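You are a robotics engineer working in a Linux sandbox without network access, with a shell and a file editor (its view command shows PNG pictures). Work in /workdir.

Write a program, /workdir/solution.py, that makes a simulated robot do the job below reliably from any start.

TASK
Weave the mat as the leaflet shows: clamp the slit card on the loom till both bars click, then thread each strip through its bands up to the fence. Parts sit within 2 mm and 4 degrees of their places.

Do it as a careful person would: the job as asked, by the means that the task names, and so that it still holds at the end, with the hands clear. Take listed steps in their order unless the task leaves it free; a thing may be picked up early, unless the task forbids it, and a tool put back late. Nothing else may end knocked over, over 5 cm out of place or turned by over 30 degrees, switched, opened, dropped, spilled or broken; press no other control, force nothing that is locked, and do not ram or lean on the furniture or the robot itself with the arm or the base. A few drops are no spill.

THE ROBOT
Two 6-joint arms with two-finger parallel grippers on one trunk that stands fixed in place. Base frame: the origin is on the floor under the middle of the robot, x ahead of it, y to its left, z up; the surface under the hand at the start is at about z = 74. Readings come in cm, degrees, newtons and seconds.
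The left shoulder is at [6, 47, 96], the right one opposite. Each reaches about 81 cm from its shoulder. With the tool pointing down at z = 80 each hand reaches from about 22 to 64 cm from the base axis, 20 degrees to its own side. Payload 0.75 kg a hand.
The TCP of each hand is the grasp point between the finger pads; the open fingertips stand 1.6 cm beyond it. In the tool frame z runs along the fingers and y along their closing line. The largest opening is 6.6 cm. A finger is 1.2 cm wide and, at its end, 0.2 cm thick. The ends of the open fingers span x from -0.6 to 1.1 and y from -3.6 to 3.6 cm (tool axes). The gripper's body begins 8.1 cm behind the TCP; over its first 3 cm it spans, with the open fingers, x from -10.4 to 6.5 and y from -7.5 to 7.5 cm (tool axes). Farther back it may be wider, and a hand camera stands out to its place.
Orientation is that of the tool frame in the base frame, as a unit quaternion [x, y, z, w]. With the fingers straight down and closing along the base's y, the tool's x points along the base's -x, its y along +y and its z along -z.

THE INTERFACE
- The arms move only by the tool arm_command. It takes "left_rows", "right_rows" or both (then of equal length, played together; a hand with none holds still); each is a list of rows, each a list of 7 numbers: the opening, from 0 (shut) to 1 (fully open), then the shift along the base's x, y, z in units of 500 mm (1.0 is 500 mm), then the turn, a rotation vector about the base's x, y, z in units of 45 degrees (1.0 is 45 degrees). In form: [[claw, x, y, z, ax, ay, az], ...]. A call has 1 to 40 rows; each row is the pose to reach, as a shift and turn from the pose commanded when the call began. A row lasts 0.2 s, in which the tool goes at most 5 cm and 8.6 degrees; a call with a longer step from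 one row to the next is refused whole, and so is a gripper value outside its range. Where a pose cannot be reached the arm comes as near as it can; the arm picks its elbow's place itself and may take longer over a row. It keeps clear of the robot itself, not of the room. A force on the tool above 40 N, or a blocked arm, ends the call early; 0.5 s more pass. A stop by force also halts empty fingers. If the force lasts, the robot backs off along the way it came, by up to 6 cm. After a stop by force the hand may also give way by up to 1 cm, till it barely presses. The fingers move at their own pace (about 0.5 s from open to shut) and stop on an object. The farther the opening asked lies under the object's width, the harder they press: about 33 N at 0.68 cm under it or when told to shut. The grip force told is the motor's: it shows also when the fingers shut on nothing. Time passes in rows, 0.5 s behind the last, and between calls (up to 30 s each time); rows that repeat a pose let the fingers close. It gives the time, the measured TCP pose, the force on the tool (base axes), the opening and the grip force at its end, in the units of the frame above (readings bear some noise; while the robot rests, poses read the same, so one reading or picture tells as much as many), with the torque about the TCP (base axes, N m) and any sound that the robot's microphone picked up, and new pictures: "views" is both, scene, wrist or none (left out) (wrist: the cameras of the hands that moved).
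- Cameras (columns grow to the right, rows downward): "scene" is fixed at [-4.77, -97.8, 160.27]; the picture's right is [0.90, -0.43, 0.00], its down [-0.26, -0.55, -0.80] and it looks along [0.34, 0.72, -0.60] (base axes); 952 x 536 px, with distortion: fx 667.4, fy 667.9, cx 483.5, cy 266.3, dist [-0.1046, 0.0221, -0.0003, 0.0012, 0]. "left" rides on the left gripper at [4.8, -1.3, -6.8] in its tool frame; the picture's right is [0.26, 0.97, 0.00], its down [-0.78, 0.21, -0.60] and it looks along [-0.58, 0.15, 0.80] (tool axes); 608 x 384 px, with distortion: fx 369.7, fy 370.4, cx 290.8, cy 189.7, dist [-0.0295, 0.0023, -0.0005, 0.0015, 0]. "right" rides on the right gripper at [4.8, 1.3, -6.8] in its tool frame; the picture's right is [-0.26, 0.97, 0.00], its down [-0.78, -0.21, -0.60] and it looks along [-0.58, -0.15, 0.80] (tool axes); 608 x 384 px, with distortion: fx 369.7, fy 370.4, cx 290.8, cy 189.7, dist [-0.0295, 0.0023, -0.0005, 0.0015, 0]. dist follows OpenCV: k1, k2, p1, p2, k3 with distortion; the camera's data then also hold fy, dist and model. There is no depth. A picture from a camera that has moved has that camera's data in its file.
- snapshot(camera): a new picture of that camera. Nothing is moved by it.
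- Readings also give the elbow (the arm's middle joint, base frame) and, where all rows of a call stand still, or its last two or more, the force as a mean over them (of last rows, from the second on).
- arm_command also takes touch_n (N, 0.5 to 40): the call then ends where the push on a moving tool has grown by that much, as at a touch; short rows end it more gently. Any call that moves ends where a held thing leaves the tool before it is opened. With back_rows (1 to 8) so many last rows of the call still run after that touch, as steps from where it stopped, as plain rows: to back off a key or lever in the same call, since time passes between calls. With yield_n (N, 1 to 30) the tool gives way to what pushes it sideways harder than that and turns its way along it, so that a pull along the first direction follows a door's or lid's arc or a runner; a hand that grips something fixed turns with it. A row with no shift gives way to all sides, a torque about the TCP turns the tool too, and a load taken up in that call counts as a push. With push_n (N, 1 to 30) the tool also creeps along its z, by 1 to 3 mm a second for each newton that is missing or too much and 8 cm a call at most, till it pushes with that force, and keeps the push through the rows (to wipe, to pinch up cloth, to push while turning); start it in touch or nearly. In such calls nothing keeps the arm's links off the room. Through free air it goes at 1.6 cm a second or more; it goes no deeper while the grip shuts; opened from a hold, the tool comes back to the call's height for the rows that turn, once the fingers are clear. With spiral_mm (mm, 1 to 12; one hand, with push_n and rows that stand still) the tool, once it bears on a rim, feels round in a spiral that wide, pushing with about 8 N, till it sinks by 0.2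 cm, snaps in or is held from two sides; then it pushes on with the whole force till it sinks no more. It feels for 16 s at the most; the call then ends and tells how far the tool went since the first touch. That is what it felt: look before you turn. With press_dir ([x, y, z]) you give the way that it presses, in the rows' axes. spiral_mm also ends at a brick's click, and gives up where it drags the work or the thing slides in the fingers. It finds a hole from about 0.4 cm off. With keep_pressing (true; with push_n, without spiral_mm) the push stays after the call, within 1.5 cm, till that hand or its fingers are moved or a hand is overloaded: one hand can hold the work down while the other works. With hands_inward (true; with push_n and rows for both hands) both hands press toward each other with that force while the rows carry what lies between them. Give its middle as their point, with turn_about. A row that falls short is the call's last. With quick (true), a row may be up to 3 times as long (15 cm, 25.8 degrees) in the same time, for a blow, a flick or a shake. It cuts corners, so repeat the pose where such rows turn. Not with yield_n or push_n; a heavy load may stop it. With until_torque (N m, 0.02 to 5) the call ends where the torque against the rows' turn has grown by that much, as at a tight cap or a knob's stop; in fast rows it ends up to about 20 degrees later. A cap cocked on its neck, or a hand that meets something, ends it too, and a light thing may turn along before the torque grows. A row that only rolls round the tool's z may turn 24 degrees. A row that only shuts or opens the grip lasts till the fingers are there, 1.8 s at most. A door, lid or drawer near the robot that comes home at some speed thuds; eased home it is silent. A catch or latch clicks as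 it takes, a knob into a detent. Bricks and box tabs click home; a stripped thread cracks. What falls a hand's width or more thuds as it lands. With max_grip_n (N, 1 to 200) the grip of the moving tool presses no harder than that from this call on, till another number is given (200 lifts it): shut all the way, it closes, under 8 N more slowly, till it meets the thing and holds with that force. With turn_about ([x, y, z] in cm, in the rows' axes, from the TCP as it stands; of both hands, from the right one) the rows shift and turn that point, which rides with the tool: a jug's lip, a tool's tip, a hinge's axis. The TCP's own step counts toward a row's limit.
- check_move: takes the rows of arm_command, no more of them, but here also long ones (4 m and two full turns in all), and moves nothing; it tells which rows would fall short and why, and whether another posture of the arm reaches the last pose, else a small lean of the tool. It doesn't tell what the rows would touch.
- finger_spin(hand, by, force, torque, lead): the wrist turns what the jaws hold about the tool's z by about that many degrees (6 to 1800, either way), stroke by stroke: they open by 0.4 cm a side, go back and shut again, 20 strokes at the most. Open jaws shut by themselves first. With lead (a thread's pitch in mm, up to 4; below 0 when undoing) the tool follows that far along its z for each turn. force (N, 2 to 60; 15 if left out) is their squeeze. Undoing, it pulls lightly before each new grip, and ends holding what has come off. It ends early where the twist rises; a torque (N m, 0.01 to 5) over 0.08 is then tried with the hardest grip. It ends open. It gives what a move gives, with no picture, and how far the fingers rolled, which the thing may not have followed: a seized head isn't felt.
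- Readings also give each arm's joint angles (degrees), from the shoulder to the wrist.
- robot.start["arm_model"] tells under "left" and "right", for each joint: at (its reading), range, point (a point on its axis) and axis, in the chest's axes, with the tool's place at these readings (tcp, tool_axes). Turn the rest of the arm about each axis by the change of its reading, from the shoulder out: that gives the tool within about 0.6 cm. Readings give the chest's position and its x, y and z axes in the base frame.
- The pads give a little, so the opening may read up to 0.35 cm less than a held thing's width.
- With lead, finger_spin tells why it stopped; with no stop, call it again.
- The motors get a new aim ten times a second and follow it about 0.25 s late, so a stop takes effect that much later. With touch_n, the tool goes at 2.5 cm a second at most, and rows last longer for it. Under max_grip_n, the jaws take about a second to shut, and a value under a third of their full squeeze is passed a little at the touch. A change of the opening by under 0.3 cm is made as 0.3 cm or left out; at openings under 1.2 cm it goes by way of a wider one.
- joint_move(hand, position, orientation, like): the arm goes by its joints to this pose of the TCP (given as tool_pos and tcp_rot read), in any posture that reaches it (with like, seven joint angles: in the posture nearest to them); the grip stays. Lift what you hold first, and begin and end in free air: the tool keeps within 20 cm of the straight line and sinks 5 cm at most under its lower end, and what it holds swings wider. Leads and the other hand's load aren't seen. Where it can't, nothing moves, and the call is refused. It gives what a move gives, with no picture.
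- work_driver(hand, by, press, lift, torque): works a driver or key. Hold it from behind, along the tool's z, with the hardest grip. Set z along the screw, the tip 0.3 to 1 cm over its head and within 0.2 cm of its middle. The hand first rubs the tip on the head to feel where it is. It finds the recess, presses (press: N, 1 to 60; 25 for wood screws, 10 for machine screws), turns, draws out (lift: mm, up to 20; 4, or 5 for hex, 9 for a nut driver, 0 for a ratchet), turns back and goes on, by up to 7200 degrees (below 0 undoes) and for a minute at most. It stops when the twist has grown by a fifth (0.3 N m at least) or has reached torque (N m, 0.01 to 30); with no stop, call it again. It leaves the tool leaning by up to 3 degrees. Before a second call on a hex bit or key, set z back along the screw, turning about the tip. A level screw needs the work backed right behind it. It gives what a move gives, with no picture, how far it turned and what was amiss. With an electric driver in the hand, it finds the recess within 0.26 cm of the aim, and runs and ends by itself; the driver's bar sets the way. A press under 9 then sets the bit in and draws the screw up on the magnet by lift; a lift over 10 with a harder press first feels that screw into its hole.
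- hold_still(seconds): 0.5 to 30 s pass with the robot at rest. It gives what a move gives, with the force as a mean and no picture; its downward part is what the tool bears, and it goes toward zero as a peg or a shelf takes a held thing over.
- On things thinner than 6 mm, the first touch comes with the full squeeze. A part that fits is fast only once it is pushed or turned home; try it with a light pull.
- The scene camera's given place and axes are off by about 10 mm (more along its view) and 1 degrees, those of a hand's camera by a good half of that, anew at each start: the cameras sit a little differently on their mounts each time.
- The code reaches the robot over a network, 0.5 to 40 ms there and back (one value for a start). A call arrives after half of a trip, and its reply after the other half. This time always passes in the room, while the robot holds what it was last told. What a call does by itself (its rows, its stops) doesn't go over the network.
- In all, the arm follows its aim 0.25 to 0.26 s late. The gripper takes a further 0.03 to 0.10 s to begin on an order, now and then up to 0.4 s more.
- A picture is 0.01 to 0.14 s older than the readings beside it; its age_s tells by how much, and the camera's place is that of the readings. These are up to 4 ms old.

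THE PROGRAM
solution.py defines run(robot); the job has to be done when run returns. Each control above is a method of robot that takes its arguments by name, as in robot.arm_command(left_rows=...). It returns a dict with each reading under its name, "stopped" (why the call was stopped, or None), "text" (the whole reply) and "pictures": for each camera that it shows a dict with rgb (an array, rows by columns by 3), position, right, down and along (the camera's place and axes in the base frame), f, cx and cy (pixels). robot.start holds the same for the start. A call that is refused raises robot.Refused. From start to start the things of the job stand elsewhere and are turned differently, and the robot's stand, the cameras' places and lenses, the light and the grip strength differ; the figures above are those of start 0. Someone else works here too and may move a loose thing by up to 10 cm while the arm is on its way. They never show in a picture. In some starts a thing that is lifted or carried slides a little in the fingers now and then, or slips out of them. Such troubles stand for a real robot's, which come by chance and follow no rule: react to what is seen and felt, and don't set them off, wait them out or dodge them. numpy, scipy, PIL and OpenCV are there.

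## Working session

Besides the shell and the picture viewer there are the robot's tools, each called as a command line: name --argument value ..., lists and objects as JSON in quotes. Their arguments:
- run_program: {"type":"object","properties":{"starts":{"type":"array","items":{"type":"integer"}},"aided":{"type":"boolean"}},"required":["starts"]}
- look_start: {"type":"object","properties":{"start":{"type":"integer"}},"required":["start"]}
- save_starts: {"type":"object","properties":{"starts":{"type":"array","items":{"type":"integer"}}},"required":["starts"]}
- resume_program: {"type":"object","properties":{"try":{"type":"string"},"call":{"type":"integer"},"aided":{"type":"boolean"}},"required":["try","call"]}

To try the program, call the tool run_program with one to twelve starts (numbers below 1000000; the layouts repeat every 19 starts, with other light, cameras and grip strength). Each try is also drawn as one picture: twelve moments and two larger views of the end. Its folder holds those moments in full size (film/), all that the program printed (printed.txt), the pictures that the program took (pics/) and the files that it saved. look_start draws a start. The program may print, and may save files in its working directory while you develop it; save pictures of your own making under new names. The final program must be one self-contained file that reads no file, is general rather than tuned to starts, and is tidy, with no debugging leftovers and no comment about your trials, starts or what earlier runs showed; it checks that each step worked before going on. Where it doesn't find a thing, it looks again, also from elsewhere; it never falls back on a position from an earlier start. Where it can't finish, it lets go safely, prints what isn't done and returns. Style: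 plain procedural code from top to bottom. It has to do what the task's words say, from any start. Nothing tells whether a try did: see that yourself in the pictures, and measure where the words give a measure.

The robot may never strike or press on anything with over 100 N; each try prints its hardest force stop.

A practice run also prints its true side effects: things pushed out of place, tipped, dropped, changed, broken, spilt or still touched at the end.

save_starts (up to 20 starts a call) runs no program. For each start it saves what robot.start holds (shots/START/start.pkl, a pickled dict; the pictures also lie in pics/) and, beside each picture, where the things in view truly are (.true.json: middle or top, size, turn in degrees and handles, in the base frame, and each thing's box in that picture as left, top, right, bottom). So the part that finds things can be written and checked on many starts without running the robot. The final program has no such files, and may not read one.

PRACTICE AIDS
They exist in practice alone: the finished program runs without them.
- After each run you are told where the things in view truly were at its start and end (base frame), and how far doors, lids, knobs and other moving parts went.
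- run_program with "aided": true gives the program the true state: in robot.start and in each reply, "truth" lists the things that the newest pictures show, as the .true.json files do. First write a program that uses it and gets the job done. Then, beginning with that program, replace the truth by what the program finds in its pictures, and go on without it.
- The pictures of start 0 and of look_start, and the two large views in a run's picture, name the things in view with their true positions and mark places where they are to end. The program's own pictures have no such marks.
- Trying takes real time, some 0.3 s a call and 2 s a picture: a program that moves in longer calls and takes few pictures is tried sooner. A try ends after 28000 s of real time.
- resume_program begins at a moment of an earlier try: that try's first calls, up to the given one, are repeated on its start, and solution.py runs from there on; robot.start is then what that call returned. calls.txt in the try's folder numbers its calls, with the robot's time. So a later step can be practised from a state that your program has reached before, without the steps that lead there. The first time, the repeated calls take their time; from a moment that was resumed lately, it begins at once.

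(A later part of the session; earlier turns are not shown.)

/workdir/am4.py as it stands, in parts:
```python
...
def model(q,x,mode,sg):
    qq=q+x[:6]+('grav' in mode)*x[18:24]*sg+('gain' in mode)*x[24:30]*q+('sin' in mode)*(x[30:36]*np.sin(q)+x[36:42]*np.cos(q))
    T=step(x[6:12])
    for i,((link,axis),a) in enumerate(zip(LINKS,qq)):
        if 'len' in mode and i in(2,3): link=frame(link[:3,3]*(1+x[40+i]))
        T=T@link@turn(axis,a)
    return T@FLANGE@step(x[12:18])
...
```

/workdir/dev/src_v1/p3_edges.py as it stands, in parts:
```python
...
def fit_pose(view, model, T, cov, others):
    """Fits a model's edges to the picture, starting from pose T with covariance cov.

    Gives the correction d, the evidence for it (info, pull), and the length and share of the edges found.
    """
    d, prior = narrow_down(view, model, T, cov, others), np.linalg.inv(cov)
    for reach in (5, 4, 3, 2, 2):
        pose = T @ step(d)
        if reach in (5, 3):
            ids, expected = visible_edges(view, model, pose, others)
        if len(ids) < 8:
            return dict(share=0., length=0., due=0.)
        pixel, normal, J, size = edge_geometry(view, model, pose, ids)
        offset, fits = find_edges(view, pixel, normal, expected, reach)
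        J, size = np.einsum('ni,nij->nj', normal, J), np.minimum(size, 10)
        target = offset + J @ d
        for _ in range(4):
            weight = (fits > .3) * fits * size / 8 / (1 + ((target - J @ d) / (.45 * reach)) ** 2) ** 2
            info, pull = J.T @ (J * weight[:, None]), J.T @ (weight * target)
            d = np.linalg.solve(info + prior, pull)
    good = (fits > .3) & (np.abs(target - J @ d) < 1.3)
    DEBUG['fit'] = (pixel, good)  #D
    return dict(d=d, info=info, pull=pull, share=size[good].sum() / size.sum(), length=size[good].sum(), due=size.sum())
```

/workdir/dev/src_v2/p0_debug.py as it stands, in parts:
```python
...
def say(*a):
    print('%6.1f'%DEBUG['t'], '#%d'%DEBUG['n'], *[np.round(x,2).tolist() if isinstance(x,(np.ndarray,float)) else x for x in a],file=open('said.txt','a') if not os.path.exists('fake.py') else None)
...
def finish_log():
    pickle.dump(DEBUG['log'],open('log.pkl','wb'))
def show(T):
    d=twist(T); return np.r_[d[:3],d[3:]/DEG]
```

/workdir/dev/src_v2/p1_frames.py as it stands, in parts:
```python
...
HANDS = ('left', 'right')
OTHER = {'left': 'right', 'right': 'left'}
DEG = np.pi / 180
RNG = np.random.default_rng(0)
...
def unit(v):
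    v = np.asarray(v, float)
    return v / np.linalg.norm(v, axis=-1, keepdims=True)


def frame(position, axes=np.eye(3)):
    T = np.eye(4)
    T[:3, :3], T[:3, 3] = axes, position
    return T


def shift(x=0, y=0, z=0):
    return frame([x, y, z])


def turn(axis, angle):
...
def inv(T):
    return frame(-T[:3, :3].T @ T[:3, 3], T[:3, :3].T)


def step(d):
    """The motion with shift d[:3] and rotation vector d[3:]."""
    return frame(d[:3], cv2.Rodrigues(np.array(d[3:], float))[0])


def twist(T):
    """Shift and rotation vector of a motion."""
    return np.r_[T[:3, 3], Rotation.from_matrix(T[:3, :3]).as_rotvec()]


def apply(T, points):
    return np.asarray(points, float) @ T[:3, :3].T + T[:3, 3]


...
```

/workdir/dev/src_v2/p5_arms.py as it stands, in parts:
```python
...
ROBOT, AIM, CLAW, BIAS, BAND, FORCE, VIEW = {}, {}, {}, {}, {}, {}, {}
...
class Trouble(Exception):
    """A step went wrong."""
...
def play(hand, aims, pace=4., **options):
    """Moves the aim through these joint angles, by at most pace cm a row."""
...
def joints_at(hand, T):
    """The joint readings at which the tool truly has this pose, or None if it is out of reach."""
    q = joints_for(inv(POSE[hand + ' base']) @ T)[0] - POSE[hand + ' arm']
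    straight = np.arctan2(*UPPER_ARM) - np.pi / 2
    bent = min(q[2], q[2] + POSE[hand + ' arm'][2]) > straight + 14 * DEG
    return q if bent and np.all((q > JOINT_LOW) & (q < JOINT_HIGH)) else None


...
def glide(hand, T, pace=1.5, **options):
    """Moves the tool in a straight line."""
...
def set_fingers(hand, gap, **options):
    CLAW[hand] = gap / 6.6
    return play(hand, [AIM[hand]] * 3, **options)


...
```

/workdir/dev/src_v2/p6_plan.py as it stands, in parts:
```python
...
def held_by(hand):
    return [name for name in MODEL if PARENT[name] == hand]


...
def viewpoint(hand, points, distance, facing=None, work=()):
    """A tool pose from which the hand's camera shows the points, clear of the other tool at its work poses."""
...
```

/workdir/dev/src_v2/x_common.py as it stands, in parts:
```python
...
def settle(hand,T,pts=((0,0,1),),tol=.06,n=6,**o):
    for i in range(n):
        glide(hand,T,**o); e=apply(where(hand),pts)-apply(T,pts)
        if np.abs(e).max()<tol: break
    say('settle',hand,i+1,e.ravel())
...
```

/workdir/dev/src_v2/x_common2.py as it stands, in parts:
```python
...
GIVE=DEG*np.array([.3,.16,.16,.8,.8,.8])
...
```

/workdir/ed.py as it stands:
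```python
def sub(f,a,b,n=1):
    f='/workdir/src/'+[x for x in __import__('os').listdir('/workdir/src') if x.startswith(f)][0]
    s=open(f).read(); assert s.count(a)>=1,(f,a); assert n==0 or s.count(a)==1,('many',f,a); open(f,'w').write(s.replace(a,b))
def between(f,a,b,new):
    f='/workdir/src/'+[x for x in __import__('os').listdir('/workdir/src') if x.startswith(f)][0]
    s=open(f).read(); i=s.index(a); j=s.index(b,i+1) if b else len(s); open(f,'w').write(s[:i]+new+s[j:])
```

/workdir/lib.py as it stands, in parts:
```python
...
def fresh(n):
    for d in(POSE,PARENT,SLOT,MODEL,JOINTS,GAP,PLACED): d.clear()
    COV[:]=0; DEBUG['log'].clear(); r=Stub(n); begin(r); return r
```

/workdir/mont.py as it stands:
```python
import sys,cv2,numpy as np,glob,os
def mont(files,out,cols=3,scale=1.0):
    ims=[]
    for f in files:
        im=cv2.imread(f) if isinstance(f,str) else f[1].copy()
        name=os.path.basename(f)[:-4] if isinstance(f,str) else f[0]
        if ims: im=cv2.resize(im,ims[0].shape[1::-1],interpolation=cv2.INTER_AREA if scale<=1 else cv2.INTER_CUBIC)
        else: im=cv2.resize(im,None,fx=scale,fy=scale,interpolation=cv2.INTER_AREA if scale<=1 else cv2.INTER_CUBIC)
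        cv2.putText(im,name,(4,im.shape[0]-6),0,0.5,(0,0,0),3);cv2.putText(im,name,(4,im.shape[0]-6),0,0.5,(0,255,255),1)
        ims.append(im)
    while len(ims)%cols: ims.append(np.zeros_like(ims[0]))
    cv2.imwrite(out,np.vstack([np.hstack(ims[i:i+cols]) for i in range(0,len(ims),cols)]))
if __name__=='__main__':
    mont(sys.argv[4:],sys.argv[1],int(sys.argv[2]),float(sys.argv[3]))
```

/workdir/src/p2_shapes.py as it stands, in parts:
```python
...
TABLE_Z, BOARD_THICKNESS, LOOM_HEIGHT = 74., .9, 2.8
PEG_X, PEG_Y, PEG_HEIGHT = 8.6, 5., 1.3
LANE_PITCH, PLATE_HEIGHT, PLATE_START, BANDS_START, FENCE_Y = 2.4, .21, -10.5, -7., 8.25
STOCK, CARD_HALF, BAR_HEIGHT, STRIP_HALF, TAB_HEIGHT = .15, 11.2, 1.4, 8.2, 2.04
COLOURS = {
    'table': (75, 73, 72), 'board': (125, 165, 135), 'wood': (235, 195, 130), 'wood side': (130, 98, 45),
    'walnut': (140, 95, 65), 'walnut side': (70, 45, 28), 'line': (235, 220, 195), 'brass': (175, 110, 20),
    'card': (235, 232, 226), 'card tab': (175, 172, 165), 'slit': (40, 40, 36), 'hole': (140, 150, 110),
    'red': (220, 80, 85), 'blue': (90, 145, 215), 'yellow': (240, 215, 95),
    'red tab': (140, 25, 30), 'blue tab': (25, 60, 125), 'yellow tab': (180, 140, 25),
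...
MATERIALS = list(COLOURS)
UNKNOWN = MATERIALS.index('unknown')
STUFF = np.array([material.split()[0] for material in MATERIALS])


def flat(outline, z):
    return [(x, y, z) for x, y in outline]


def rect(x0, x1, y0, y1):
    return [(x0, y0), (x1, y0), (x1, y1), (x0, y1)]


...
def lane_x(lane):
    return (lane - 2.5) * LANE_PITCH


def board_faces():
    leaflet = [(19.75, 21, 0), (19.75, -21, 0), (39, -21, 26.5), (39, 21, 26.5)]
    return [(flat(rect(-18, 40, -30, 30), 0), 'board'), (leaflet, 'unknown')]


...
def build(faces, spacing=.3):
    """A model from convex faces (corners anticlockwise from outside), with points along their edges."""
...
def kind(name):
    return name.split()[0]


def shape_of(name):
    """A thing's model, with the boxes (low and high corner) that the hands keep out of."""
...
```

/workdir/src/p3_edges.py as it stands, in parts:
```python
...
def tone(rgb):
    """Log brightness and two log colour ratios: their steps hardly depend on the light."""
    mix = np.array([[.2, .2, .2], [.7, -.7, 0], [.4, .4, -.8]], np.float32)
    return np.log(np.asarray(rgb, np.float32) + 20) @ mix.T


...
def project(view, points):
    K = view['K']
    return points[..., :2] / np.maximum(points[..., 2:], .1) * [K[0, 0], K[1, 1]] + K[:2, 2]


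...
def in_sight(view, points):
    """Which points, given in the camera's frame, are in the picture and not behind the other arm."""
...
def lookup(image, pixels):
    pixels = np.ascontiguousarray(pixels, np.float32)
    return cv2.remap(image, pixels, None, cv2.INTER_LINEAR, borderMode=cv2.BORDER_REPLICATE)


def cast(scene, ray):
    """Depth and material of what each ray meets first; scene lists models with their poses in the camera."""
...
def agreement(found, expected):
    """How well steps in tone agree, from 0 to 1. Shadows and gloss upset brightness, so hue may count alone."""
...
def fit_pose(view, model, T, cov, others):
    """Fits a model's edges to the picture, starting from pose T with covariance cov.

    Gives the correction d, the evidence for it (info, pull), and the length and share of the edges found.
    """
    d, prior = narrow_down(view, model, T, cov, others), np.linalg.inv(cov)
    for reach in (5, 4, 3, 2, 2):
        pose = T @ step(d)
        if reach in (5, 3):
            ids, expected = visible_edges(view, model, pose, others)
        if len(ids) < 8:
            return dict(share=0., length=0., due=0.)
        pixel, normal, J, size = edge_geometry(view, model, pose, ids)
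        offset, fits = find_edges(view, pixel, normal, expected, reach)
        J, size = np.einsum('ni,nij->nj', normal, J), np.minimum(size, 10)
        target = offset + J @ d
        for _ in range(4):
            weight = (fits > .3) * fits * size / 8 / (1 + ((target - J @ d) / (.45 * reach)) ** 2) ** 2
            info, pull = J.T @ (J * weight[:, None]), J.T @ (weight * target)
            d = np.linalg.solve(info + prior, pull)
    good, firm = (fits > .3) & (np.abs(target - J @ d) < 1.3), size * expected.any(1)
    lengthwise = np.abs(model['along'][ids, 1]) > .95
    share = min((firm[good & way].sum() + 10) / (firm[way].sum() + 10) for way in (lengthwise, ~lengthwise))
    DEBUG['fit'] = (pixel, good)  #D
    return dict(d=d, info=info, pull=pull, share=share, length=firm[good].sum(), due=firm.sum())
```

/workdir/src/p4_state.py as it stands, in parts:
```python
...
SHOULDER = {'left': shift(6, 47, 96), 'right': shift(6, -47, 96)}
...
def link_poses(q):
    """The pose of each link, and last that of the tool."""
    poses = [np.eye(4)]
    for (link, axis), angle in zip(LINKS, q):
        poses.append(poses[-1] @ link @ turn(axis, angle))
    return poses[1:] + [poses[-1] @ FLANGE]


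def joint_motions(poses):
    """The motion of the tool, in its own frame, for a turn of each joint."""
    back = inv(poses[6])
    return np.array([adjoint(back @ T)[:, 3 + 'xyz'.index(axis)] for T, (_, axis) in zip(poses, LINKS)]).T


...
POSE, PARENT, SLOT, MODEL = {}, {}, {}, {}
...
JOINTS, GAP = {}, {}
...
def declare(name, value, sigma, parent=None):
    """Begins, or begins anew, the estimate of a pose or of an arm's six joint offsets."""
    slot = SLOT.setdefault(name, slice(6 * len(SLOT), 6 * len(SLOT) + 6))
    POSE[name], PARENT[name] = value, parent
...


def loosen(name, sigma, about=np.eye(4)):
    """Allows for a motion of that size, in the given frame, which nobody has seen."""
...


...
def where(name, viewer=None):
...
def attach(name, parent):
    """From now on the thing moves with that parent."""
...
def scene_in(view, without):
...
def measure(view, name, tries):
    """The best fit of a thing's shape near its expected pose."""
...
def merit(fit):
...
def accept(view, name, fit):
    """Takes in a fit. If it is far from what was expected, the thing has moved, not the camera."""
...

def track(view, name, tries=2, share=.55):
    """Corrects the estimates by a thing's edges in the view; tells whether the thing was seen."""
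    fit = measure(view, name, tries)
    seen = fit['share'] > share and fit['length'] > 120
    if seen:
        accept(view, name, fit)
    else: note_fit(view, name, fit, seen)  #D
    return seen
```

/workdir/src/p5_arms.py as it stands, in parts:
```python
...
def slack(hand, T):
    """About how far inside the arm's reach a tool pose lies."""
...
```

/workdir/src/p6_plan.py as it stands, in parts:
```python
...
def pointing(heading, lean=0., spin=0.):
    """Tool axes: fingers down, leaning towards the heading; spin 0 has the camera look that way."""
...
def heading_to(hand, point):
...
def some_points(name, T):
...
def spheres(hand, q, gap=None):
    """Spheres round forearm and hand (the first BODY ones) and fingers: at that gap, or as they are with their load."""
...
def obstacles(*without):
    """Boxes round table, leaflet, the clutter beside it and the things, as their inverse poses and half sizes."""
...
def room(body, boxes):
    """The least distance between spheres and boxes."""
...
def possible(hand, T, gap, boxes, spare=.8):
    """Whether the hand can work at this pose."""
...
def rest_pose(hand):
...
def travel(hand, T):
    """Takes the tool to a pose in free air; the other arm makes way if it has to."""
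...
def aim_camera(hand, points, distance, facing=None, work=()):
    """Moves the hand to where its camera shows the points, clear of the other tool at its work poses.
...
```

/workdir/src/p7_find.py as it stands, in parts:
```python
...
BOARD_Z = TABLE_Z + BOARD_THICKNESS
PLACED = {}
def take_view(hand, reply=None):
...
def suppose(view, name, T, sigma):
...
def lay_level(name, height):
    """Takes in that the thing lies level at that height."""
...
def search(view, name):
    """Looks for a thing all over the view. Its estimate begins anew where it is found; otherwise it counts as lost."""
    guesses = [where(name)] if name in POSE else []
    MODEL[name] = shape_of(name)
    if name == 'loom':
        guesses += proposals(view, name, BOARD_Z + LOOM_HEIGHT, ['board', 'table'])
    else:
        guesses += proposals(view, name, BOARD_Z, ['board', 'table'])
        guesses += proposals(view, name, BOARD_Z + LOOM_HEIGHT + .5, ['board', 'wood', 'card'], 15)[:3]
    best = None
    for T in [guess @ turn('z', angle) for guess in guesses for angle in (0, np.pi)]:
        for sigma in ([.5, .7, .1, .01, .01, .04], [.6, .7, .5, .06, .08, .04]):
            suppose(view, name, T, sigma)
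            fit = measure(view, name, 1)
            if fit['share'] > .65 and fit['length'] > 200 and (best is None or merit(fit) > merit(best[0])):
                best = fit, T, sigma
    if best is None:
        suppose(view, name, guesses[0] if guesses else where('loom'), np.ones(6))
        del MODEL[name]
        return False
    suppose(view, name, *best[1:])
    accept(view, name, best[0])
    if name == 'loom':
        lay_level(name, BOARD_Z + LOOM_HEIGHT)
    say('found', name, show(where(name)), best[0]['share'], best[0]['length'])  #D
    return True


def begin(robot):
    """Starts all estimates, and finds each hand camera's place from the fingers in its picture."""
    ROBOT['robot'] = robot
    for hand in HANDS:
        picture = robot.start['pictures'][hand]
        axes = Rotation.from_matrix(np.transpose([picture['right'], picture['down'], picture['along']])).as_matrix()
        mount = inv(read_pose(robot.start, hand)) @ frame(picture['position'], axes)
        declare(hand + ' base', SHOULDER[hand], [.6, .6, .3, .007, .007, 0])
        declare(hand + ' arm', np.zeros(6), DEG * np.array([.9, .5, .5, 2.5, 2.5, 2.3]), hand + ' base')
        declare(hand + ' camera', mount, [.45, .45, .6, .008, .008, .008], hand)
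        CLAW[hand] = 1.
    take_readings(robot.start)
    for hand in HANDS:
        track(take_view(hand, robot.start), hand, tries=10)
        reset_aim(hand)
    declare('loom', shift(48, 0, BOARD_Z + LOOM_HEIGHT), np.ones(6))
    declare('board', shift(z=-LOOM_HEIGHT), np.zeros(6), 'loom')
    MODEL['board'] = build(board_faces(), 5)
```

View /workdir/my/a.png

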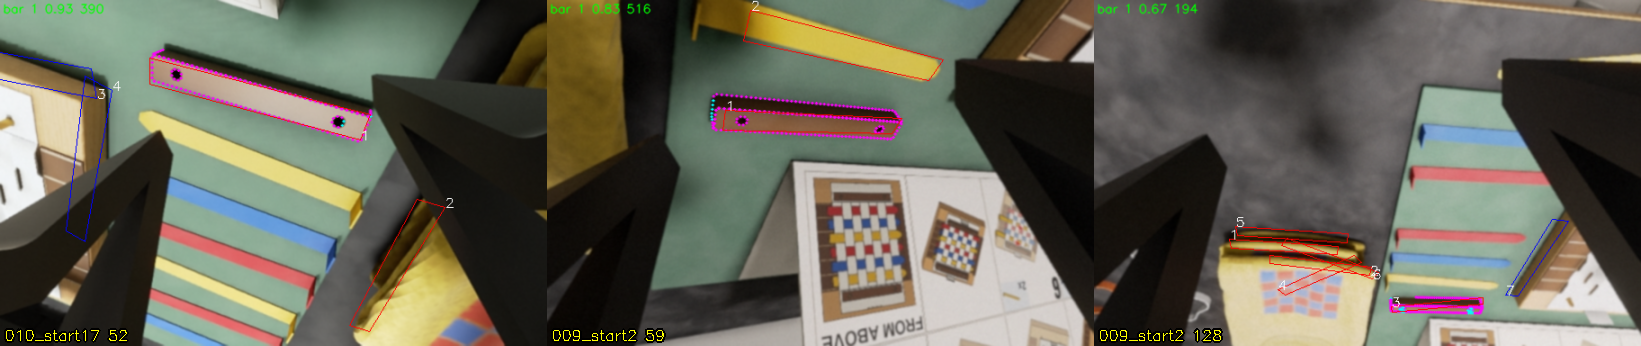

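```bash
cd /workdir && python3 - <<'E'
from ed import *
sub('p2',"STUFF = np.array([material.split()[0] for material in MATERIALS])\n","STUFF = np.array([material.split()[0] for material in MATERIALS])\nWELL_LIT = np.array([not material.endswith('side') for material in MATERIALS])\n")
sub('p3',"""    good, firm = (fits > .3) & (np.abs(target - J @ d) < 1.3), size * expected.any(1)
""","""    good = (fits > .3) & (np.abs(target - J @ d) < 1.3)
    firm = size * expected.any(1) * WELL_LIT[model['material'][model['face'][ids]]]
""")
sub('p4','tries=2, share=.55','tries=2, share=.5')
between('p7','    best = None\n','def begin','''    finds = []
    for T in [guess @ turn('z', angle) for guess in guesses for angle in (0, np.pi)]:
        for odds, sigma in ((1.5, [.5, .7, .1, .01, .01, .04]), (1, [.6, .7, .5, .06, .08, .04])):
            suppose(view, name, T, sigma)
            fit = measure(view, name, 1)
            if fit['share'] > .65 and fit['length'] > 200:
                finds.append((odds * merit(fit), fit, T, sigma))
    if not finds:
        suppose(view, name, guesses[0], np.zeros(6))
        del MODEL[name]
        return False
    _, fit, T, sigma = max(finds, key=lambda find: find[0])
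    suppose(view, name, T, sigma)
    accept(view, name, fit)
    heights = apply(where(name), MODEL[name]['a'] * [1, 1, 0])[:, 2]
    for height in [BOARD_Z + LOOM_HEIGHT] if name == 'loom' else [BOARD_Z, TABLE_Z]:
        if name == 'loom' or np.abs(heights - height).max() < .2:
            lay_level(name, height)
    say('found', name, show(where(name)), fit['share'], fit['length'])  #D
    return True


def allow_slip(name, size):
    """Allows for a slip of about that size: between the pads if the thing is held, else on its ground."""
    if PARENT[name] in HANDS:
        loosen(name, size * np.array([1, .05, 1, .02, .3, .02]), inv(POSE[name]))
    else:
        loosen(name, size * np.array([1, 1, .2, .02, .02, .1]))


def look(hand, *names):
    """Corrects by a new picture of the loom, the parts on it and the named things; tells whether these show."""
    view, missed = take_view(hand), []
    for name in dict.fromkeys(['loom', *PLACED, *names]):
        if name in MODEL and not track(view, name) and name in names:
            allow_slip(name, .5)
            missed += [] if track(view, name, tries=4, share=.6) else [name]
    say('look', hand, names, 'MISSED %s' % missed if missed else '')  #D
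    return not missed


def nearer_hand(point):
    return 'left' if point[1] > 0 else 'right'


def face(name, hand=None):
    """Turns a camera to the whole thing, and tells whose."""
    hand = hand or nearer_hand(where(name)[:3, 3])
    aim_camera(hand, some_points(name, where(name)), 25 if name in ('loom', 'card') else 19)
    return hand


def spots():
    return apply(where('board'), [(x, y, 0) for y in (-21, 21, 0, -34, 34) for x in (-3, 12, -18)])


def sweep(spot, names):
    """Looks round a spot on the table for those of the things that are lost."""
    hand = nearer_hand(spot)
    aim_camera(hand, spot + [(x, y, 0) for x in range(-10, 11, 4) for y in range(-10, 11, 4)], 27, facing=[0, 0, -1])
    look(hand)
    for name in names:
        if name not in MODEL:
            search(VIEW[hand], name)


def find(name):
    """Makes sure of where a thing lies; if it is not at its last place, looks ever farther off."""
    last = [*where(name)[:2, 3], BOARD_Z]
    for spot in sorted(np.vstack([spots(), last]), key=lambda spot: np.linalg.norm(spot - last)):
        if name not in MODEL:
            sweep(spot, [name])
        for _ in range(3):
            before = where(name)[:3, 3]
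            if name in MODEL and search(take_view(face(name)), name) and np.linalg.norm(where(name)[:3, 3] - before) < 2:
                return
        MODEL.pop(name, None)
    raise Trouble(f'the {name} is not to be found')


''')
sub('p7',"    guesses = [where(name)] if name in POSE else []\n    MODEL[name] = shape_of(name)\n","    guesses, MODEL[name] = [where(name)], shape_of(name)\n")
s=open('src/p7_find.py').read(); i=s.index('def begin'); b=s[i:]; open('src/p7_find.py','w').write(s[:i]); open('/tmp/begin.txt','w').write(b)
E
cat > src/p8_handle.py <<'E'
# ---------------------------------------------------------------- picking up and setting down
# A grip is the tool's pose in a thing's frame. A way is a cost and the poses that a held thing has to
# take, the lowest or last one first.

TAB_GAP, BAR_GAP, LIFT = 1.8, 2.6, 5.
TAKEN_FROM = {}


def opening(name):
    return BAR_GAP if kind(name) == 'bar' else TAB_GAP


def fingertips(lean):
    """The tool with its fingertips standing on the origin, leaning towards x and closing along y."""
    return shift(z=.5 * abs(np.sin(lean))) @ pointing(0, lean) @ shift(-.35, 0, -1.6)


def grips(name):
    """The grips on a thing with their costs, cheapest first: bars by their sides, card and strips by a tab."""
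    if name == 'card':
        holds = [(0, shift(side * (CARD_HALF - STOCK / 2), 0, .5) @ turn('z', np.pi / 2)) for side in (-1, 1)]
    elif kind(name) == 'bar':
        holds = [((y / 5) ** 2, shift(0, y, .35) @ turn('z', np.pi / 2)) for y in (0, -2, 2, -3.5, 3.5, -5.5, 5.5)]
    else:
        holds = [(0, shift(0, STOCK / 2 - STRIP_HALF, .55))]
    return sorted([(cost + (lean / 30) ** 2, hold @ turn('z', flip) @ fingertips(lean * DEG))
                   for cost, hold in holds for flip in (0, np.pi) for lean in range(-55, 56, 5)], key=lambda grip: grip[0])


def ways_down(name, T, easy_roll=20):
    """Ways to a pose from above. A bar may be rolled, which lets the hand lean across it and reach farther."""
    ways = []
    for roll in sorted(range(-28, 29, 4), key=abs) if kind(name) == 'bar' else [0]:
        low = T @ shift(z=.35 + 1.1 * abs(np.sin(roll * DEG))) @ turn('y', roll * DEG) @ shift(z=-.35)
        ways.append(((roll / easy_roll) ** 2, [low, shift(z=LIFT) @ low]))
    return ways


def first_way(hand, name, grip, ways, boxes, spare=.8):
    """The first of the ways that the hand can follow with this grip; its cost is infinite if there is none."""
    for cost, poses in ways:
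        if all(possible(hand, T @ grip, opening(name), boxes, spare) for T in poses):
            return cost, poses[0]
    return np.inf, None


def plan_grip(name, ways):
    """The cheapest hand and grip that take the thing from where it lies along one of the ways."""
    boxes, ways_up, best = obstacles(name), ways_down(name, where(name)), dict(cost=np.inf)
    for cost, grip in grips(name):
        for hand in HANDS if cost < best['cost'] else ():
            taking, low = first_way(hand, name, grip, ways_up, boxes)
            if cost + taking < best['cost']:
                total = cost + taking + first_way(hand, name, grip, ways, boxes)[0]
                if total < best['cost']:
                    best = dict(cost=total, hand=hand, grip=grip, roll=inv(where(name)) @ low)
    return best


def stopover(name, ways):
    """A free place on the board that the thing can be taken to, and from there along one of the ways."""
    boxes, scene = obstacles(name), [(MODEL[key], where(key)) for key in MODEL if key not in (name, *HANDS)]
    before, after = ([(hand, grip) for _, grip in grips(name) for hand in HANDS
                      if first_way(hand, name, grip, some, boxes)[0] < np.inf] for some in (ways_down(name, where(name)), ways))
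    for _ in range(3000 if before and after else 0):
        T = where('board') @ shift(*RNG.uniform([-15, -25], [15, 25])) @ turn('z', RNG.uniform(-np.pi, np.pi))
        if room((some_points(name, T) * [1, 1, 0] + [0, 0, BOARD_Z + 1.4], 1.3), boxes) > 0:
            there = ways_down(name, T)[:1]
            if all(any(first_way(hand, name, grip, there, boxes, 2)[0] == 0 for hand, grip in some) for some in (before, after)):
                return T
    raise Trouble(f'no grip takes the {name} to its place')


def length_threaded(name):
    """How far a strip that lies along a lane has to be drawn back to be free of the bands."""
    T = where(name, 'loom')
    x, y, z = apply(T, [0, STRIP_HALF, 0])
    in_lane = kind(name) not in ('card', 'bar') and T[1, 1] > .98 and abs(x) < 7.4 and abs(z) < 1 and y < FENCE_Y + 1
    return max(y + 1 - BANDS_START, 0) * in_lane


def pick(name, hand, grip, roll, cost):
    say('pick', name, hand, cost, show(grip), show(roll)[4])  #D
    travel(hand, shift(z=LIFT) @ where(name) @ roll @ grip)
    if not look(hand, name):
        raise Trouble(f'the {name} has been moved')
    CLAW[hand], TAKEN_FROM[name] = opening(name) / 6.6, where(name)
    settle(hand, shift(z=2) @ where(name) @ roll @ grip, within=.15)
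    settle(hand, where(name) @ roll @ grip, within=.08, tries=4)
    set_fingers(hand, 0)
    if (GAP[hand] > 1) != (kind(name) == 'bar'):
        raise Trouble(f'the fingers have missed the {name}')
    squared = step(twist(where(name, hand) @ grip) * [1, 0, 1, 0, 1, 0]) @ inv(grip)
    drawn = length_threaded(name)
    declare(name, squared, np.zeros(6), hand)
    loosen(name, [.15, .05, .2, .015, .04, .008] if kind(name) == 'bar' else [.12, .03, .12, .006, .03, .006], grip)
    if drawn:
        glide(hand, where(name) @ shift(0, -drawn) @ inv(squared), free=False)
    glide(hand, shift(z=LIFT) @ where(hand))
    if not look(hand, name):
        raise Trouble(f'the {name} is not in the fingers')
    say('in hand', show(grip @ POSE[name]), GAP[hand])  #D
    return hand


def withdraw(hand):
    """Lets go, lifts the hand clear and opens it."""
    for name in held_by(hand):
        attach(name, 'loom' if np.abs(where(name, 'loom')[:2, 3]).max() < 11 else None)
        loosen(name, [.1, .1, .2, .02, .03, .01])
    if GAP[hand] < 6:
        set_fingers(hand, BAR_GAP if GAP[hand] > 1 else TAB_GAP)
        glide(hand, shift(z=4) @ where(hand))
        set_fingers(hand, 6.6)


def set_down(hand, name, T):
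    low = first_way(hand, name, inv(POSE[name]), ways_down(name, shift(z=.2) @ T), obstacles(name), 0)[1]
    if low is None:
        raise Trouble(f'no way to set the {name} down')
    travel(hand, shift(z=LIFT) @ low @ inv(POSE[name]))
    glide(hand, low @ inv(POSE[name]), free=False)
    withdraw(hand)


def fetch(name, ways):
    """Picks a thing up so that it can follow one of the ways, by way of another place if need be; tells the hand."""
    for _ in range(3):
        plan = plan_grip(name, ways)
        if plan['cost'] < np.inf:
            return pick(name, **plan)
        T = stopover(name, ways)
        set_down(pick(name, **plan_grip(name, ways_down(name, T))), name, T)
        find(name)
    raise Trouble(f'no grip takes the {name} to its place')


def put_back(hand):
    """Returns what is carried to where it was taken; what already rests on the loom stays there."""
    for name in held_by(hand):
        if not length_threaded(name) and np.any(np.abs(where(name, 'loom')[:3, 3]) > [11, 11, 2]):
            set_down(hand, name, TAKEN_FROM[name])


def go_to_rest(hand):
    travel(hand, rest_pose(hand))


def clear_hands():
    """Empties both hands and takes them up and aside, as far as that can be done."""
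    for action in (put_back, withdraw, go_to_rest, reset_aim):
        for hand in HANDS:
            try:
                action(hand)
            except (Trouble, ROBOT['robot'].Refused) as trouble:
                print('While clearing the hands:', trouble)
                say('CLEAR', trouble)  #D


E
cat > src/p9_task.py <<'E'
# ---------------------------------------------------------------- the steps of the job

LANES = {'red': (0, 3), 'blue': (1, 4), 'yellow': (2, 5)}
PARTS = [f'{sort} {number}' for sort in (*LANES, 'bar') for number in (1, 2)] + ['card']
HOVER, ENTRY_Y = 3.2, -8.5


E
cat /tmp/begin.txt >> src/p9_task.py
cat >> src/p9_task.py <<'E'
def survey():
    """Finds the loom, learns each arm's errors from views of it, and finds the parts."""
    if 'loom' not in MODEL:
        search(take_view('left'), 'loom')
    find('loom')
    for hand in HANDS:
        seen = 0
        for _ in range(8):
            if seen < 4:
                view = take_view(face('loom', hand))
                track(view, hand, tries=10, share=.85)
                seen += track(view, 'loom', tries=6, share=.6)
        if seen < 4:
            raise Trouble(f'the {hand} camera does not make out the loom')
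        say(hand, POSE[hand + ' arm'] / DEG, show(inv(SHOULDER[hand]) @ POSE[hand + ' base']), show(where('loom')))  #D
    attach('board', None)
    for spot in spots():
        if not all(name in MODEL for name in PARTS):
            sweep(spot, PARTS)


def observe(hand, name, points, distance, times=1, **options):
    """Measures a thing against the loom, each time from another viewpoint."""
    points = np.vstack([points, some_points('loom', where('loom'))[::3]])
    for _ in range(times + 3):
        aim_camera(hand, points, distance, **options)
        times -= look(hand, 'loom', name)
        if times == 0:
            return
    raise Trouble(f'the {name} is not to be seen at the loom')


def holding(name, T):
    """The tool's pose when the held thing has pose T on the loom."""
    return where('loom') @ T @ inv(POSE[name])


def way_in_hand(hand, name, ways):
    """The thing's last pose on the loom, along the first way that is open as it really sits in the fingers."""
    last = first_way(hand, name, inv(POSE[name]), ways, obstacles(name, 'loom', 'card'), .4)[1]
    if last is None:
        raise Trouble(f'the {name} sits askew in the fingers')
    return inv(where('loom')) @ last


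def holes(name):
    return flat(rect(-PEG_X, PEG_X, -PEG_Y, PEG_Y) if name == 'card' else [(0, -PEG_Y), (0, PEG_Y)], 0)


def on_pegs(name, goal):
    T = where(name, 'loom')
    near = np.linalg.norm((T - goal)[:2, 3]) < .4 and (T[0, 0] if name == 'card' else abs(T[1, 1])) > .997
    say('on pegs?', name, show(inv(goal) @ T))  #D
    return near and apply(T, holes(name))[:, 2].max() < PEG_HEIGHT - .25


def ways_onto_pegs(name, goal):
    ends = [np.eye(4)] if name == 'card' else [shift(z=.2), shift(z=.2) @ turn('z', np.pi)]
    return sorted([way for end in ends for way in ways_down(name, where('loom') @ goal @ end, 8)], key=lambda way: way[0])


def lower_onto_pegs(hand, name, goal):
    other = OTHER[hand]
    low = way_in_hand(hand, name, ways_onto_pegs(name, goal))
    hover, ready = (shift(z=z - low[2, 3]) @ low for z in (HOVER, PEG_HEIGHT + .35))
    say('low', show(low))  #D
    travel(hand, holding(name, hover))
    for _ in range(4):
        allow_slip(name, .05)
        look(hand, name)
        observe(other, name, some_points(name, where('loom') @ ready), 22 if name == 'card' else 16, times=2,
                work=[holding(name, ready), holding(name, low)])
        for _ in range(2):
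            settle(hand, holding(name, ready), apply(POSE[name], holes(name)), within=.08)
            look(other, name)
        for height in np.linspace(ready[2, 3] - low[2, 3], 0, 7)[1:]:
            glide(hand, holding(name, shift(z=height) @ low), free=False)
            say(show(inv(goal) @ where(name, 'loom'))[:3], FORCE[hand])  #D
        allow_slip(name, .15)
        if look(other, name) and on_pegs(name, goal):
            break
        glide(hand, holding(name, hover), free=False)
    else:
        raise Trouble(f'the {name} does not go onto the pegs')
    withdraw(hand)
    declare(name, goal, [.15, .15, .25, .03, .05, .02], 'loom')
    observe(other, name, some_points(name, where(name)), 22 if name == 'card' else 16)


def put_on_pegs(name, goal):
    find(name)
    if not on_pegs(name, goal):
        SOUNDS.clear()
        lower_onto_pegs(fetch(name, ways_onto_pegs(name, goal)), name, goal)
    if not on_pegs(name, goal):
        raise Trouble(f'the {name} has not stayed on the pegs')
    attach(name, 'loom')
    PLACED[name] = goal


def press_bar(name, goal):
    """Presses a bar with shut fingertips, ever harder till it clicks: in its middle, else near its ends."""
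    for y in (0, -3.5, 3.5):
        if any('snap' in sound or 'click' in sound for sound in SOUNDS):
            return
        top, boxes = apply(where(name), [0, y, BAR_HEIGHT]), obstacles(name)
        options = [(hand, frame(top) @ turn('z', heading_to(hand, top)) @ fingertips(lean * DEG))
                   for lean in range(0, 60, 5) for hand in HANDS]
        hand, T = next(((hand, T) for hand, T in options if possible(hand, T, 0, boxes)), (None, None))
        if hand is None:
            continue
        set_fingers(hand, 0)
        travel(hand, shift(z=3) @ T)
        if not look(hand, 'card'):
            raise Trouble('the loom has been moved')
        settle(hand, shift(z=.4) @ T, within=.1)
        glide(hand, T, free=False)
        aim, poses, heard = AIM[hand], link_poses(JOINTS[hand]), len(SOUNDS)
        per_newton = GIVE * (joint_motions(poses)[:3].T @ -poses[6][2, :3])
        for force in range(5, 75, 5):
            play(hand, [aim + force * per_newton] * 2)
            say('press', force, where(hand)[:3, 3] - T[:3, 3], FORCE[hand])  #D
            if len(SOUNDS) > heard or np.linalg.norm(FORCE[hand]) > 33 or np.linalg.norm((where(hand) - T)[:3, 3]) > 1:
                break
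        play(hand, [aim])
        glide(hand, shift(z=1) @ T, free=False)
        withdraw(hand)
        allow_slip('loom', .1)
        for part in (name, 'card'):
            loosen(part, [.05, .05, .15, .01, .01, .005])
    if not any('snap' in sound or 'click' in sound for sound in SOUNDS):
        raise Trouble(f'the {name} has not clicked')


def in_lane(goal, tip, height=0.):
    """A strip's pose on the loom with its tip at that y."""
    return goal @ shift(0, tip - FENCE_Y, height)


def ways_along_lane(name, goal):
    """The fingers take a strip as near to the fence as their reach and the neighbours' tabs allow."""
    rests = [.3, .7, 1.1, 1.5, 1.9, 2.3, 3, 4, 5, 6.5]
    poses = [in_lane(goal, FENCE_Y - rest) for rest in rests] + [in_lane(goal, ENTRY_Y), in_lane(goal, ENTRY_Y, 2)]
    return [(rest / 3, [where('loom') @ T for T in poses[i:]]) for i, rest in enumerate(rests)]


def under_bands(view, name, goal):
    """Whether the raised bands of the lane show white between the stretches where the strip shows."""
    lane = round(goal[0, 3] / LANE_PITCH + 2.5)
    raised = (np.arange(7) + lane) % 2 == 1
    points = apply(where('loom', view['camera']), [(goal[0, 3], 2 * band - 6, .6 if up else .35) for band, up in enumerate(raised)])
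    shown = in_sight(view, points) & (cast(scene_in(view, name), points)[0] > .97)
    tones = tone(lookup(view['rgb'], project(view, points)[None]))[0]
    steps = tones[shown & ~raised, None] - tones[shown & raised]
    say('bands', shown * 1, agreement(steps, unit(tone(COLOURS[kind(name)]) - tone(COLOURS['card']))).max(0, initial=0))  #D
    return steps.size == 0 or agreement(steps, unit(tone(COLOURS[kind(name)]) - tone(COLOURS['card']))).max(0).min() > .4


def thread(hand, name, goal):
    """Slides the held strip under its bands, and lets it go in the middle of its lane."""
    other = OTHER[hand]
    last = way_in_hand(hand, name, ways_along_lane(name, goal))
    end, entry = last[1, 3] + STRIP_HALF, in_lane(goal, ENTRY_Y, .3)
    work = [holding(name, T) for T in (entry, in_lane(goal, 0), last)]
    travel(hand, holding(name, in_lane(goal, ENTRY_Y - 1, 1.2)))
    for height in (-.15, -.05, -.25, -.15):
        allow_slip(name, .05)
        look(hand, name)
        observe(other, name, some_points(name, where('loom') @ in_lane(goal, ENTRY_Y + 4)), 17, work=work,
                facing=where('loom')[:3, :3] @ [1, -.6, -1.1])
        settle(hand, holding(name, entry), apply(POSE[name], [(0, -8, 0), (0, 8, 0)]), within=.12, tries=4)
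        for tip in np.linspace(ENTRY_Y + .5, end, 16):
            glide(hand, holding(name, in_lane(goal, tip, height)), .7, free=False)
            say(tip, (apply(where(name, 'loom'), [(0, 8.2, 0), (0, -8.2, 0)]) - goal[:3, 3]).ravel())  #D
            if tip - where(name, 'loom')[1, 3] - STRIP_HALF > .9:
                break
        else:
            allow_slip(name, .05)
            loosen(name, [0, 0, 0, .01, 0, .01], shift(0, -STRIP_HALF))
            observe(other, name, some_points(name, where(name)), 16, work=[where(hand)], facing=[0, 0, -1])
            if under_bands(VIEW[other], name, goal):
                break
        glide(hand, holding(name, in_lane(goal, ENTRY_Y, height)), free=False)
        glide(hand, holding(name, in_lane(goal, ENTRY_Y - 1, .8)))
    else:
        raise Trouble(f'the {name} does not go through its bands')
    for _ in range(6):
        say('centre', show(inv(goal) @ where(name, 'loom')))  #D
        if abs((where(name, 'loom') - goal)[0, 3]) < .04:
            break
        glide(hand, holding(name, in_lane(goal, end, -.05)), free=False)
    withdraw(hand)
    look(other, name)
    say('released', show(inv(goal) @ where(name, 'loom')))  #D
    return hand


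def push_home(name, goal):
    """Pushes a threaded strip up to the fence with the front corner of the shut fingertips."""
    hand, boxes = nearer_hand(apply(where('loom'), [0, -30, 0])), obstacles(name)
    x, y, _ = apply(where(name, 'loom'), [0, -STRIP_HALF, 0])
    home = FENCE_Y - 2 * STRIP_HALF + .3
    stations = [where('loom') @ shift(x, along, PLATE_HEIGHT + z) for along, z in ((y - 1, 3), (y - 1, .4), (home, .4))]
    for aside, lean in ((aside * DEG, lean * DEG) for aside in sorted(range(-60, 61, 10), key=abs) for lean in range(30, 55, 5)):
        above, behind, end = poses = [T @ turn('z', np.pi / 2 + aside) @ shift(-.5 * np.cos(lean)) @ fingertips(lean) for T in stations]
        if all(possible(hand, T, 0, boxes) for T in poses):
            break
    else:
        raise Trouble(f'the {name} is out of reach')
    say('push', aside / DEG, lean / DEG)  #D
    set_fingers(hand, 0)
    travel(hand, above)
    look(hand)
    settle(hand, behind, within=.12, tries=4)
    glide(hand, end, .3, free=False)
    say('pushed', (where(hand) - end)[:3, 3])  #D
    glide(hand, behind, .5, free=False)
    glide(hand, above)
    set_fingers(hand, 6.6)
    declare(name, goal, [.15, .3, .04, .004, .01, .015], 'loom')
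    observe(OTHER[hand], name, some_points(name, where(name)), 15, times=2)


def weave(name, goal):
    find(name)
    thread(fetch(name, ways_along_lane(name, goal)), name, goal)
    for _ in range(3):
        push_home(name, goal)
        aside, short = (goal - where(name, 'loom'))[:2, 3]
        say('HOME', name, show(inv(goal) @ where(name, 'loom')))  #D
        if short < .12:
            break
    if np.hypot(aside, short) > .25:
        raise Trouble(f'the {name} is not at its place')
    PLACED[name] = goal


def persist(action, *arguments):
    """Tries a step till it has worked, with empty hands and a new look at the loom after each mishap."""
    for attempt in range(6):
        try:
            if attempt and not ('loom' in MODEL and look(face('loom'), 'loom')):
                find('loom')
            return action(*arguments)
        except (Trouble, ROBOT['robot'].Refused) as trouble:
            print('Mishap:', trouble)
            say('TROUBLE', trouble)  #D
            clear_hands()
    raise Trouble('too many mishaps')


def easiest(sort, ways, goal):
    """Of the parts of a sort that are left, the one that is most easily taken to this place."""
    left = [name for name in PARTS if kind(name) == sort and name not in PLACED]
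    return min(left, key=lambda name: plan_grip(name, ways(name, goal))['cost'] if name in MODEL else np.inf)


def run(robot):
    jobs = [('card', 'on its pegs', np.eye(4), ways_onto_pegs, [put_on_pegs])]
    jobs += [('bar', f'on the {side} pegs', shift(x, 0, STOCK), ways_onto_pegs, [put_on_pegs, press_bar])
             for side, x in (('far', PEG_X), ('near', -PEG_X))]
    jobs += [(colour, f'strip in lane {lane + 1}', shift(lane_x(lane), FENCE_Y - STRIP_HALF, PLATE_HEIGHT), ways_along_lane, [weave])
             for colour in LANES for lane in LANES[colour]]
    begin(robot)
    try:
        persist(survey)
        while jobs:
            sort, _, goal, ways, actions = jobs[0]
            name = easiest(sort, ways, goal)
            say('JOB', name, jobs[0][1])  #D
            for action in actions:
                persist(action, name, goal)
            jobs.pop(0)
        print('The mat is woven.')
    except Trouble:
        print('Not done:', '; '.join(f'{sort} {place}' for sort, place, *_ in jobs))
    finally: finish_log()  #D
    clear_hands()
E
python3 - <<'E'
from ed import *
sub('p9',"""    MODEL['board'] = build(board_faces(), 5)
""","""    MODEL['board'] = build(board_faces(), 5)
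    for name in PARTS:
        declare(name, where('board'), np.zeros(6))
""")
sub('p9',"track(take_view(hand, robot.start), hand, tries=10)","track(take_view(hand, robot.start), hand, tries=10, share=.85)")
sub('p8',"    boxes, scene = obstacles(name), [(MODEL[key], where(key)) for key in MODEL if key not in (name, *HANDS)]\n","    boxes = obstacles(name)\n")
E
cat > t8.py <<'E'
# offline planning check on true layouts
import lib
from lib import *
lib.say=lambda *a:0
def true_state(n,dK=(0,0)):
    r=fresh(n); cnt={}
    for t in r.truth:
        m=t['name']
        if 'yaw' not in t: continue
        T=shift(*dK)@frame(t['centre'][:2]+[max(t['foot_top_z'][0],74.5)])@turn('z',(t['yaw']+90)*DEG)
        k={'slit card':'card','clamp bar':'bar','weaving loom':'loom'}.get(m,m.split()[0] if m.endswith('strip') else None)
        if not k: continue
        if k=='loom': T=T@shift(0,.5,2.8)
        cnt[k]=cnt.get(k,0)+1; name=k if k in('loom','card') else f'{k} {cnt[k]}'
        declare(name,T,np.zeros(6)); MODEL[name]=shape_of(name)
    attach('board',None)
if __name__=='__main__':
  for n in eval(sys.argv[1]):
    true_state(n,eval(sys.argv[2]) if len(sys.argv)>2 else (0,0)); out=[]; t0=time.time()
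    jobs=[('card',np.eye(4),ways_onto_pegs)]+[('bar',shift(x,0,STOCK),ways_onto_pegs) for x in(PEG_X,-PEG_X)]+[(c,shift(lane_x(l),.05,.21),ways_along_lane) for c in LANES for l in LANES[c]]
    for sort,goal,ways in jobs:
        name=easiest(sort,ways,goal)
        if name not in MODEL: out.append(name+' ?'); MODEL[name]=shape_of(name)
        else:
            W=ways(name,goal); p=plan_grip(name,W); s=''
            if p['cost']==np.inf:
                try: T=stopover(name,W); declare(name,T,np.zeros(6)); p=plan_grip(name,W); s='VIA '
                except Trouble: out.append('FAIL '+name)
            if p['cost']<np.inf:
                c,last=first_way(p['hand'],name,p['grip'],W,obstacles(name)); L=inv(where('loom')@goal)@last
                s+='%s%d'%(p['hand'][0].upper(),round(np.arccos(-p['grip'][2,2])/DEG))
                if sort=='bar': s+='/y%.0f/r%d/p%d'%(abs(apply(p['grip'],[.35,0,1.6])[1]),abs(round(show(p['roll'])[4])),round(np.arccos(min(1,L[2,2]))/DEG))
                elif sort!='card': s+='/%.1f'%-L[1,3]
                out.append(s)
        declare(name,goal,np.zeros(6),'loom'); PLACED[name]=goal
    print(n,where('loom')[:2,3],' '.join(out),'%.0fs'%(time.time()-t0),flush=True)
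E
export OPENBLAS_NUM_THREADS=1; (python3 t8.py "range(0,19,2)" & python3 t8.py "range(1,19,2)"; wait) 2>&1 | sort -n
```

```text
0 [45.5  3.6] L0 R35/y6/r20/p4 VIA R35/y6/r0/p4 R0/0.3 R20/0.3 R0/0.3 FAIL blue 2 R0/0.3 FAIL yellow 1 15s
1 [45.5 -1.4] L0 VIA R35/y6/r0/p4 R15/y6/r4/p12 R0/0.3 R20/0.3 R0/0.3 FAIL blue 2 R0/0.3 FAIL yellow 1 12s
2 [55.5 -1.4] L10 FAIL bar 1 VIA R25/y6/r0/p8 R0/0.3 R20/0.3 R0/0.3 FAIL blue 2 R5/0.3 FAIL yellow 1 10s
3 [40.5  8.6] L0 VIA R35/y6/r0/p4 R15/y6/r0/p12 R0/0.3 R20/0.3 R0/0.3 FAIL blue 2 R0/0.3 FAIL yellow 1 14s
4 [50.5 -6.4] L15 VIA R35/y6/r0/p4 R15/y6/r8/p12 R0/0.3 R0/0.3 R0/0.3 FAIL blue 2 R0/0.3 FAIL yellow 1 10s
5 [50.5  8.6] L5 FAIL bar 1 VIA R15/y6/r0/p12 R10/0.3 R25/0.7 R15/0.3 R25/3.0 R15/2.3 FAIL yellow 1 12s
6 [45.5 -6.4] L5 R25/y6/r20/p8 VIA R35/y6/r0/p4 R0/0.3 R20/0.3 R0/0.3 FAIL blue 2 R0/0.3 FAIL yellow 1 14s
7 [45.5  3.6] L0 VIA R35/y6/r12/p4 R15/y6/r0/p12 R0/0.3 R20/0.3 R0/0.3 R5/0.3 R0/0.3 FAIL yellow 1 11s
8 [50.5  3.6] L0 VIA R55/y6/r0/p12 VIA R35/y6/r0/p4 R0/0.3 R20/0.3 R0/0.3 FAIL blue 2 R5/0.3 FAIL yellow 1 15s
9 [50.5  3.6] L0 VIA R55/y6/r0/p12 VIA R35/y6/r0/p4 R0/0.3 R10/0.3 R0/0.3 FAIL blue 2 R5/0.3 FAIL yellow 1 16s
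10 [45.5 -6.4] L5 R25/y6/r20/p8 VIA R35/y6/r0/p4 R0/0.3 R20/0.3 R0/0.3 FAIL blue 2 R0/0.3 FAIL yellow 1 14s
11 [50.5  3.6] L0 VIA R55/y6/r0/p12 VIA R35/y6/r0/p4 R0/0.3 R20/0.3 R0/0.3 FAIL blue 2 R5/0.3 FAIL yellow 1 16s
12 [45.5 -1.4] L0 VIA R35/y6/r0/p4 R15/y6/r4/p12 R0/0.3 R20/0.3 R0/0.3 FAIL blue 2 R0/0.3 FAIL yellow 1 12s
13 [50.5  3.6] L0 VIA R55/y6/r0/p12 VIA R35/y6/r0/p4 R0/0.3 R20/0.3 R15/6.5 FAIL blue 2 R5/0.3 FAIL yellow 1 16s
14 [45.5 -1.4] L0 VIA R35/y6/r0/p4 R15/y6/r0/p12 R0/0.3 R20/0.3 R0/0.3 FAIL blue 2 R0/0.3 FAIL yellow 1 13s
15 [50.5 -6.4] L15 VIA R35/y6/r0/p4 R15/y6/r24/p12 R0/0.3 R20/0.3 R0/0.3 R0/0.3 R0/0.3 FAIL yellow 1 11s
16 [50.5  3.6] L0 VIA R55/y6/r0/p12 VIA R35/y6/r0/p4 R0/0.3 R20/0.3 R0/0.3 FAIL blue 2 R5/0.3 FAIL yellow 1 16s
17 [40.5 -6.4] L0 R25/y6/r4/p8 VIA R35/y6/r4/p4 R0/0.3 R35/0.3 R0/0.3 FAIL blue 2 R0/0.3 FAIL yellow 1 17s
18 [40.5 -6.4] L0 R25/y6/r4/p8 VIA R35/y6/r0/p4 R0/0.3 R35/0.3 R0/0.3 FAIL blue 2 R0/0.3 FAIL yellow 1 17s
```

```bash
cd /workdir; cat > t9.py <<'E'
from t8 import *
def why(hand,T,gap,boxes):
    (c,r),(b,h)=spheres(hand,joints_at(hand,T),gap),boxes
    out=np.abs(c@b[:,:3,:3].transpose(0,2,1)+b[:,None,:3,3])-h[:,None]; d=np.linalg.norm(np.maximum(out,0),axis=2)+np.minimum(out.max(2),0)-r
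    i,j=np.unravel_index(d.argmin(),d.shape); return 'slack %.1f room %.2f box %d %s sphere %d %s'%(slack(hand,T),d.min(),i,h[i],j,apply(inv(T),c[j]))
if __name__=='__main__':
    true_state(12)
    for n in('yellow 1','blue 2'):
        print(n,show(where(n,'loom')))
        for c,g in grips(n)[:2]: print(why('right',where(n)@g,1.8,obstacles(n)))
    for n,h in(('bar 1','left'),('bar 2','right')):
        print(n,show(where(n,'loom')))
        for y in(0,3.5,-3.5):
            g=shift(0,y,.35)@turn('z',np.pi/2*(1 if h=='right' else -1))@fingertips(25*DEG)
            print(y,why(h,where(n)@g,2.6,obstacles(n)))
    declare('card',np.eye(4),np.zeros(6),'loom')
    for y in(0,2,3.5,5.5):
        g=shift(0,y,.35)@turn('z',-np.pi/2)@fingertips(25*DEG); print(y,why('left',where('loom')@shift(8.6,0,.35)@g,2.6,obstacles('bar 1')))
E
python3 t9.py
```

```text
yellow 1 [ 10.5 -21.2  -2.8   0.    0.   -2. ]
slack 7.5 room -1.65 box 3 [12.5  11.25  3.25] sphere 96 [-1.87 -3.18 -3.2 ]
slack 5.4 room -1.62 box 3 [12.5  11.25  3.25] sphere 50 [ 1.77  3.18 -3.2 ]
blue 2 [  5.7 -21.2  -2.8   0.    0.    0. ]
slack 11.8 room -1.58 box 3 [12.5  11.25  3.25] sphere 94 [ 1.77 -3.18 -3.2 ]
slack 5.2 room -1.58 box 3 [12.5  11.25  3.25] sphere 50 [ 1.77  3.18 -3.2 ]
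bar 1 [15.5 21.  -2.8  0.   0.  -3. ]
0 slack 1.7 room 0.25 box 1 [29.  30.   4.5] sphere 17 [0.84 1.3  1.6 ]
3.5 slack 2.5 room 0.25 box 1 [29.  30.   4.5] sphere 17 [0.84 1.3  1.6 ]
-3.5 slack -0.0 room 0.28 box 1 [29.  30.   4.5] sphere 62 [ 0.83 -1.47  1.58]
bar 2 [ 15.5 -21.   -2.8   0.    0.    3. ]
0 slack 2.5 room 0.25 box 1 [29.  30.   4.5] sphere 17 [0.84 1.3  1.6 ]
3.5 slack 1.6 room 0.25 box 1 [29.  30.   4.5] sphere 17 [0.84 1.3  1.6 ]
-3.5 slack 3.2 room -1.66 box 3 [12.5  11.25  3.25] sphere 16 [ 5.41  1.43 -7.36]
0 slack -2.1 room 0.63 box 21 [9.   7.35 0.65] sphere 62 [ 1.3  -2.85 -0.07]
2 slack -0.9 room 0.62 box 21 [9.   7.35 0.65] sphere 62 [ 0.59 -1.91  0.27]
3.5 slack -0.5 room 0.46 box 21 [9.   7.35 0.65] sphere 62 [ 0.18 -1.23  0.63]
5.5 slack 1.2 room -0.70 box 21 [9.   7.35 0.65] sphere 61 [ 0.84 -1.3   1.6 ]
```

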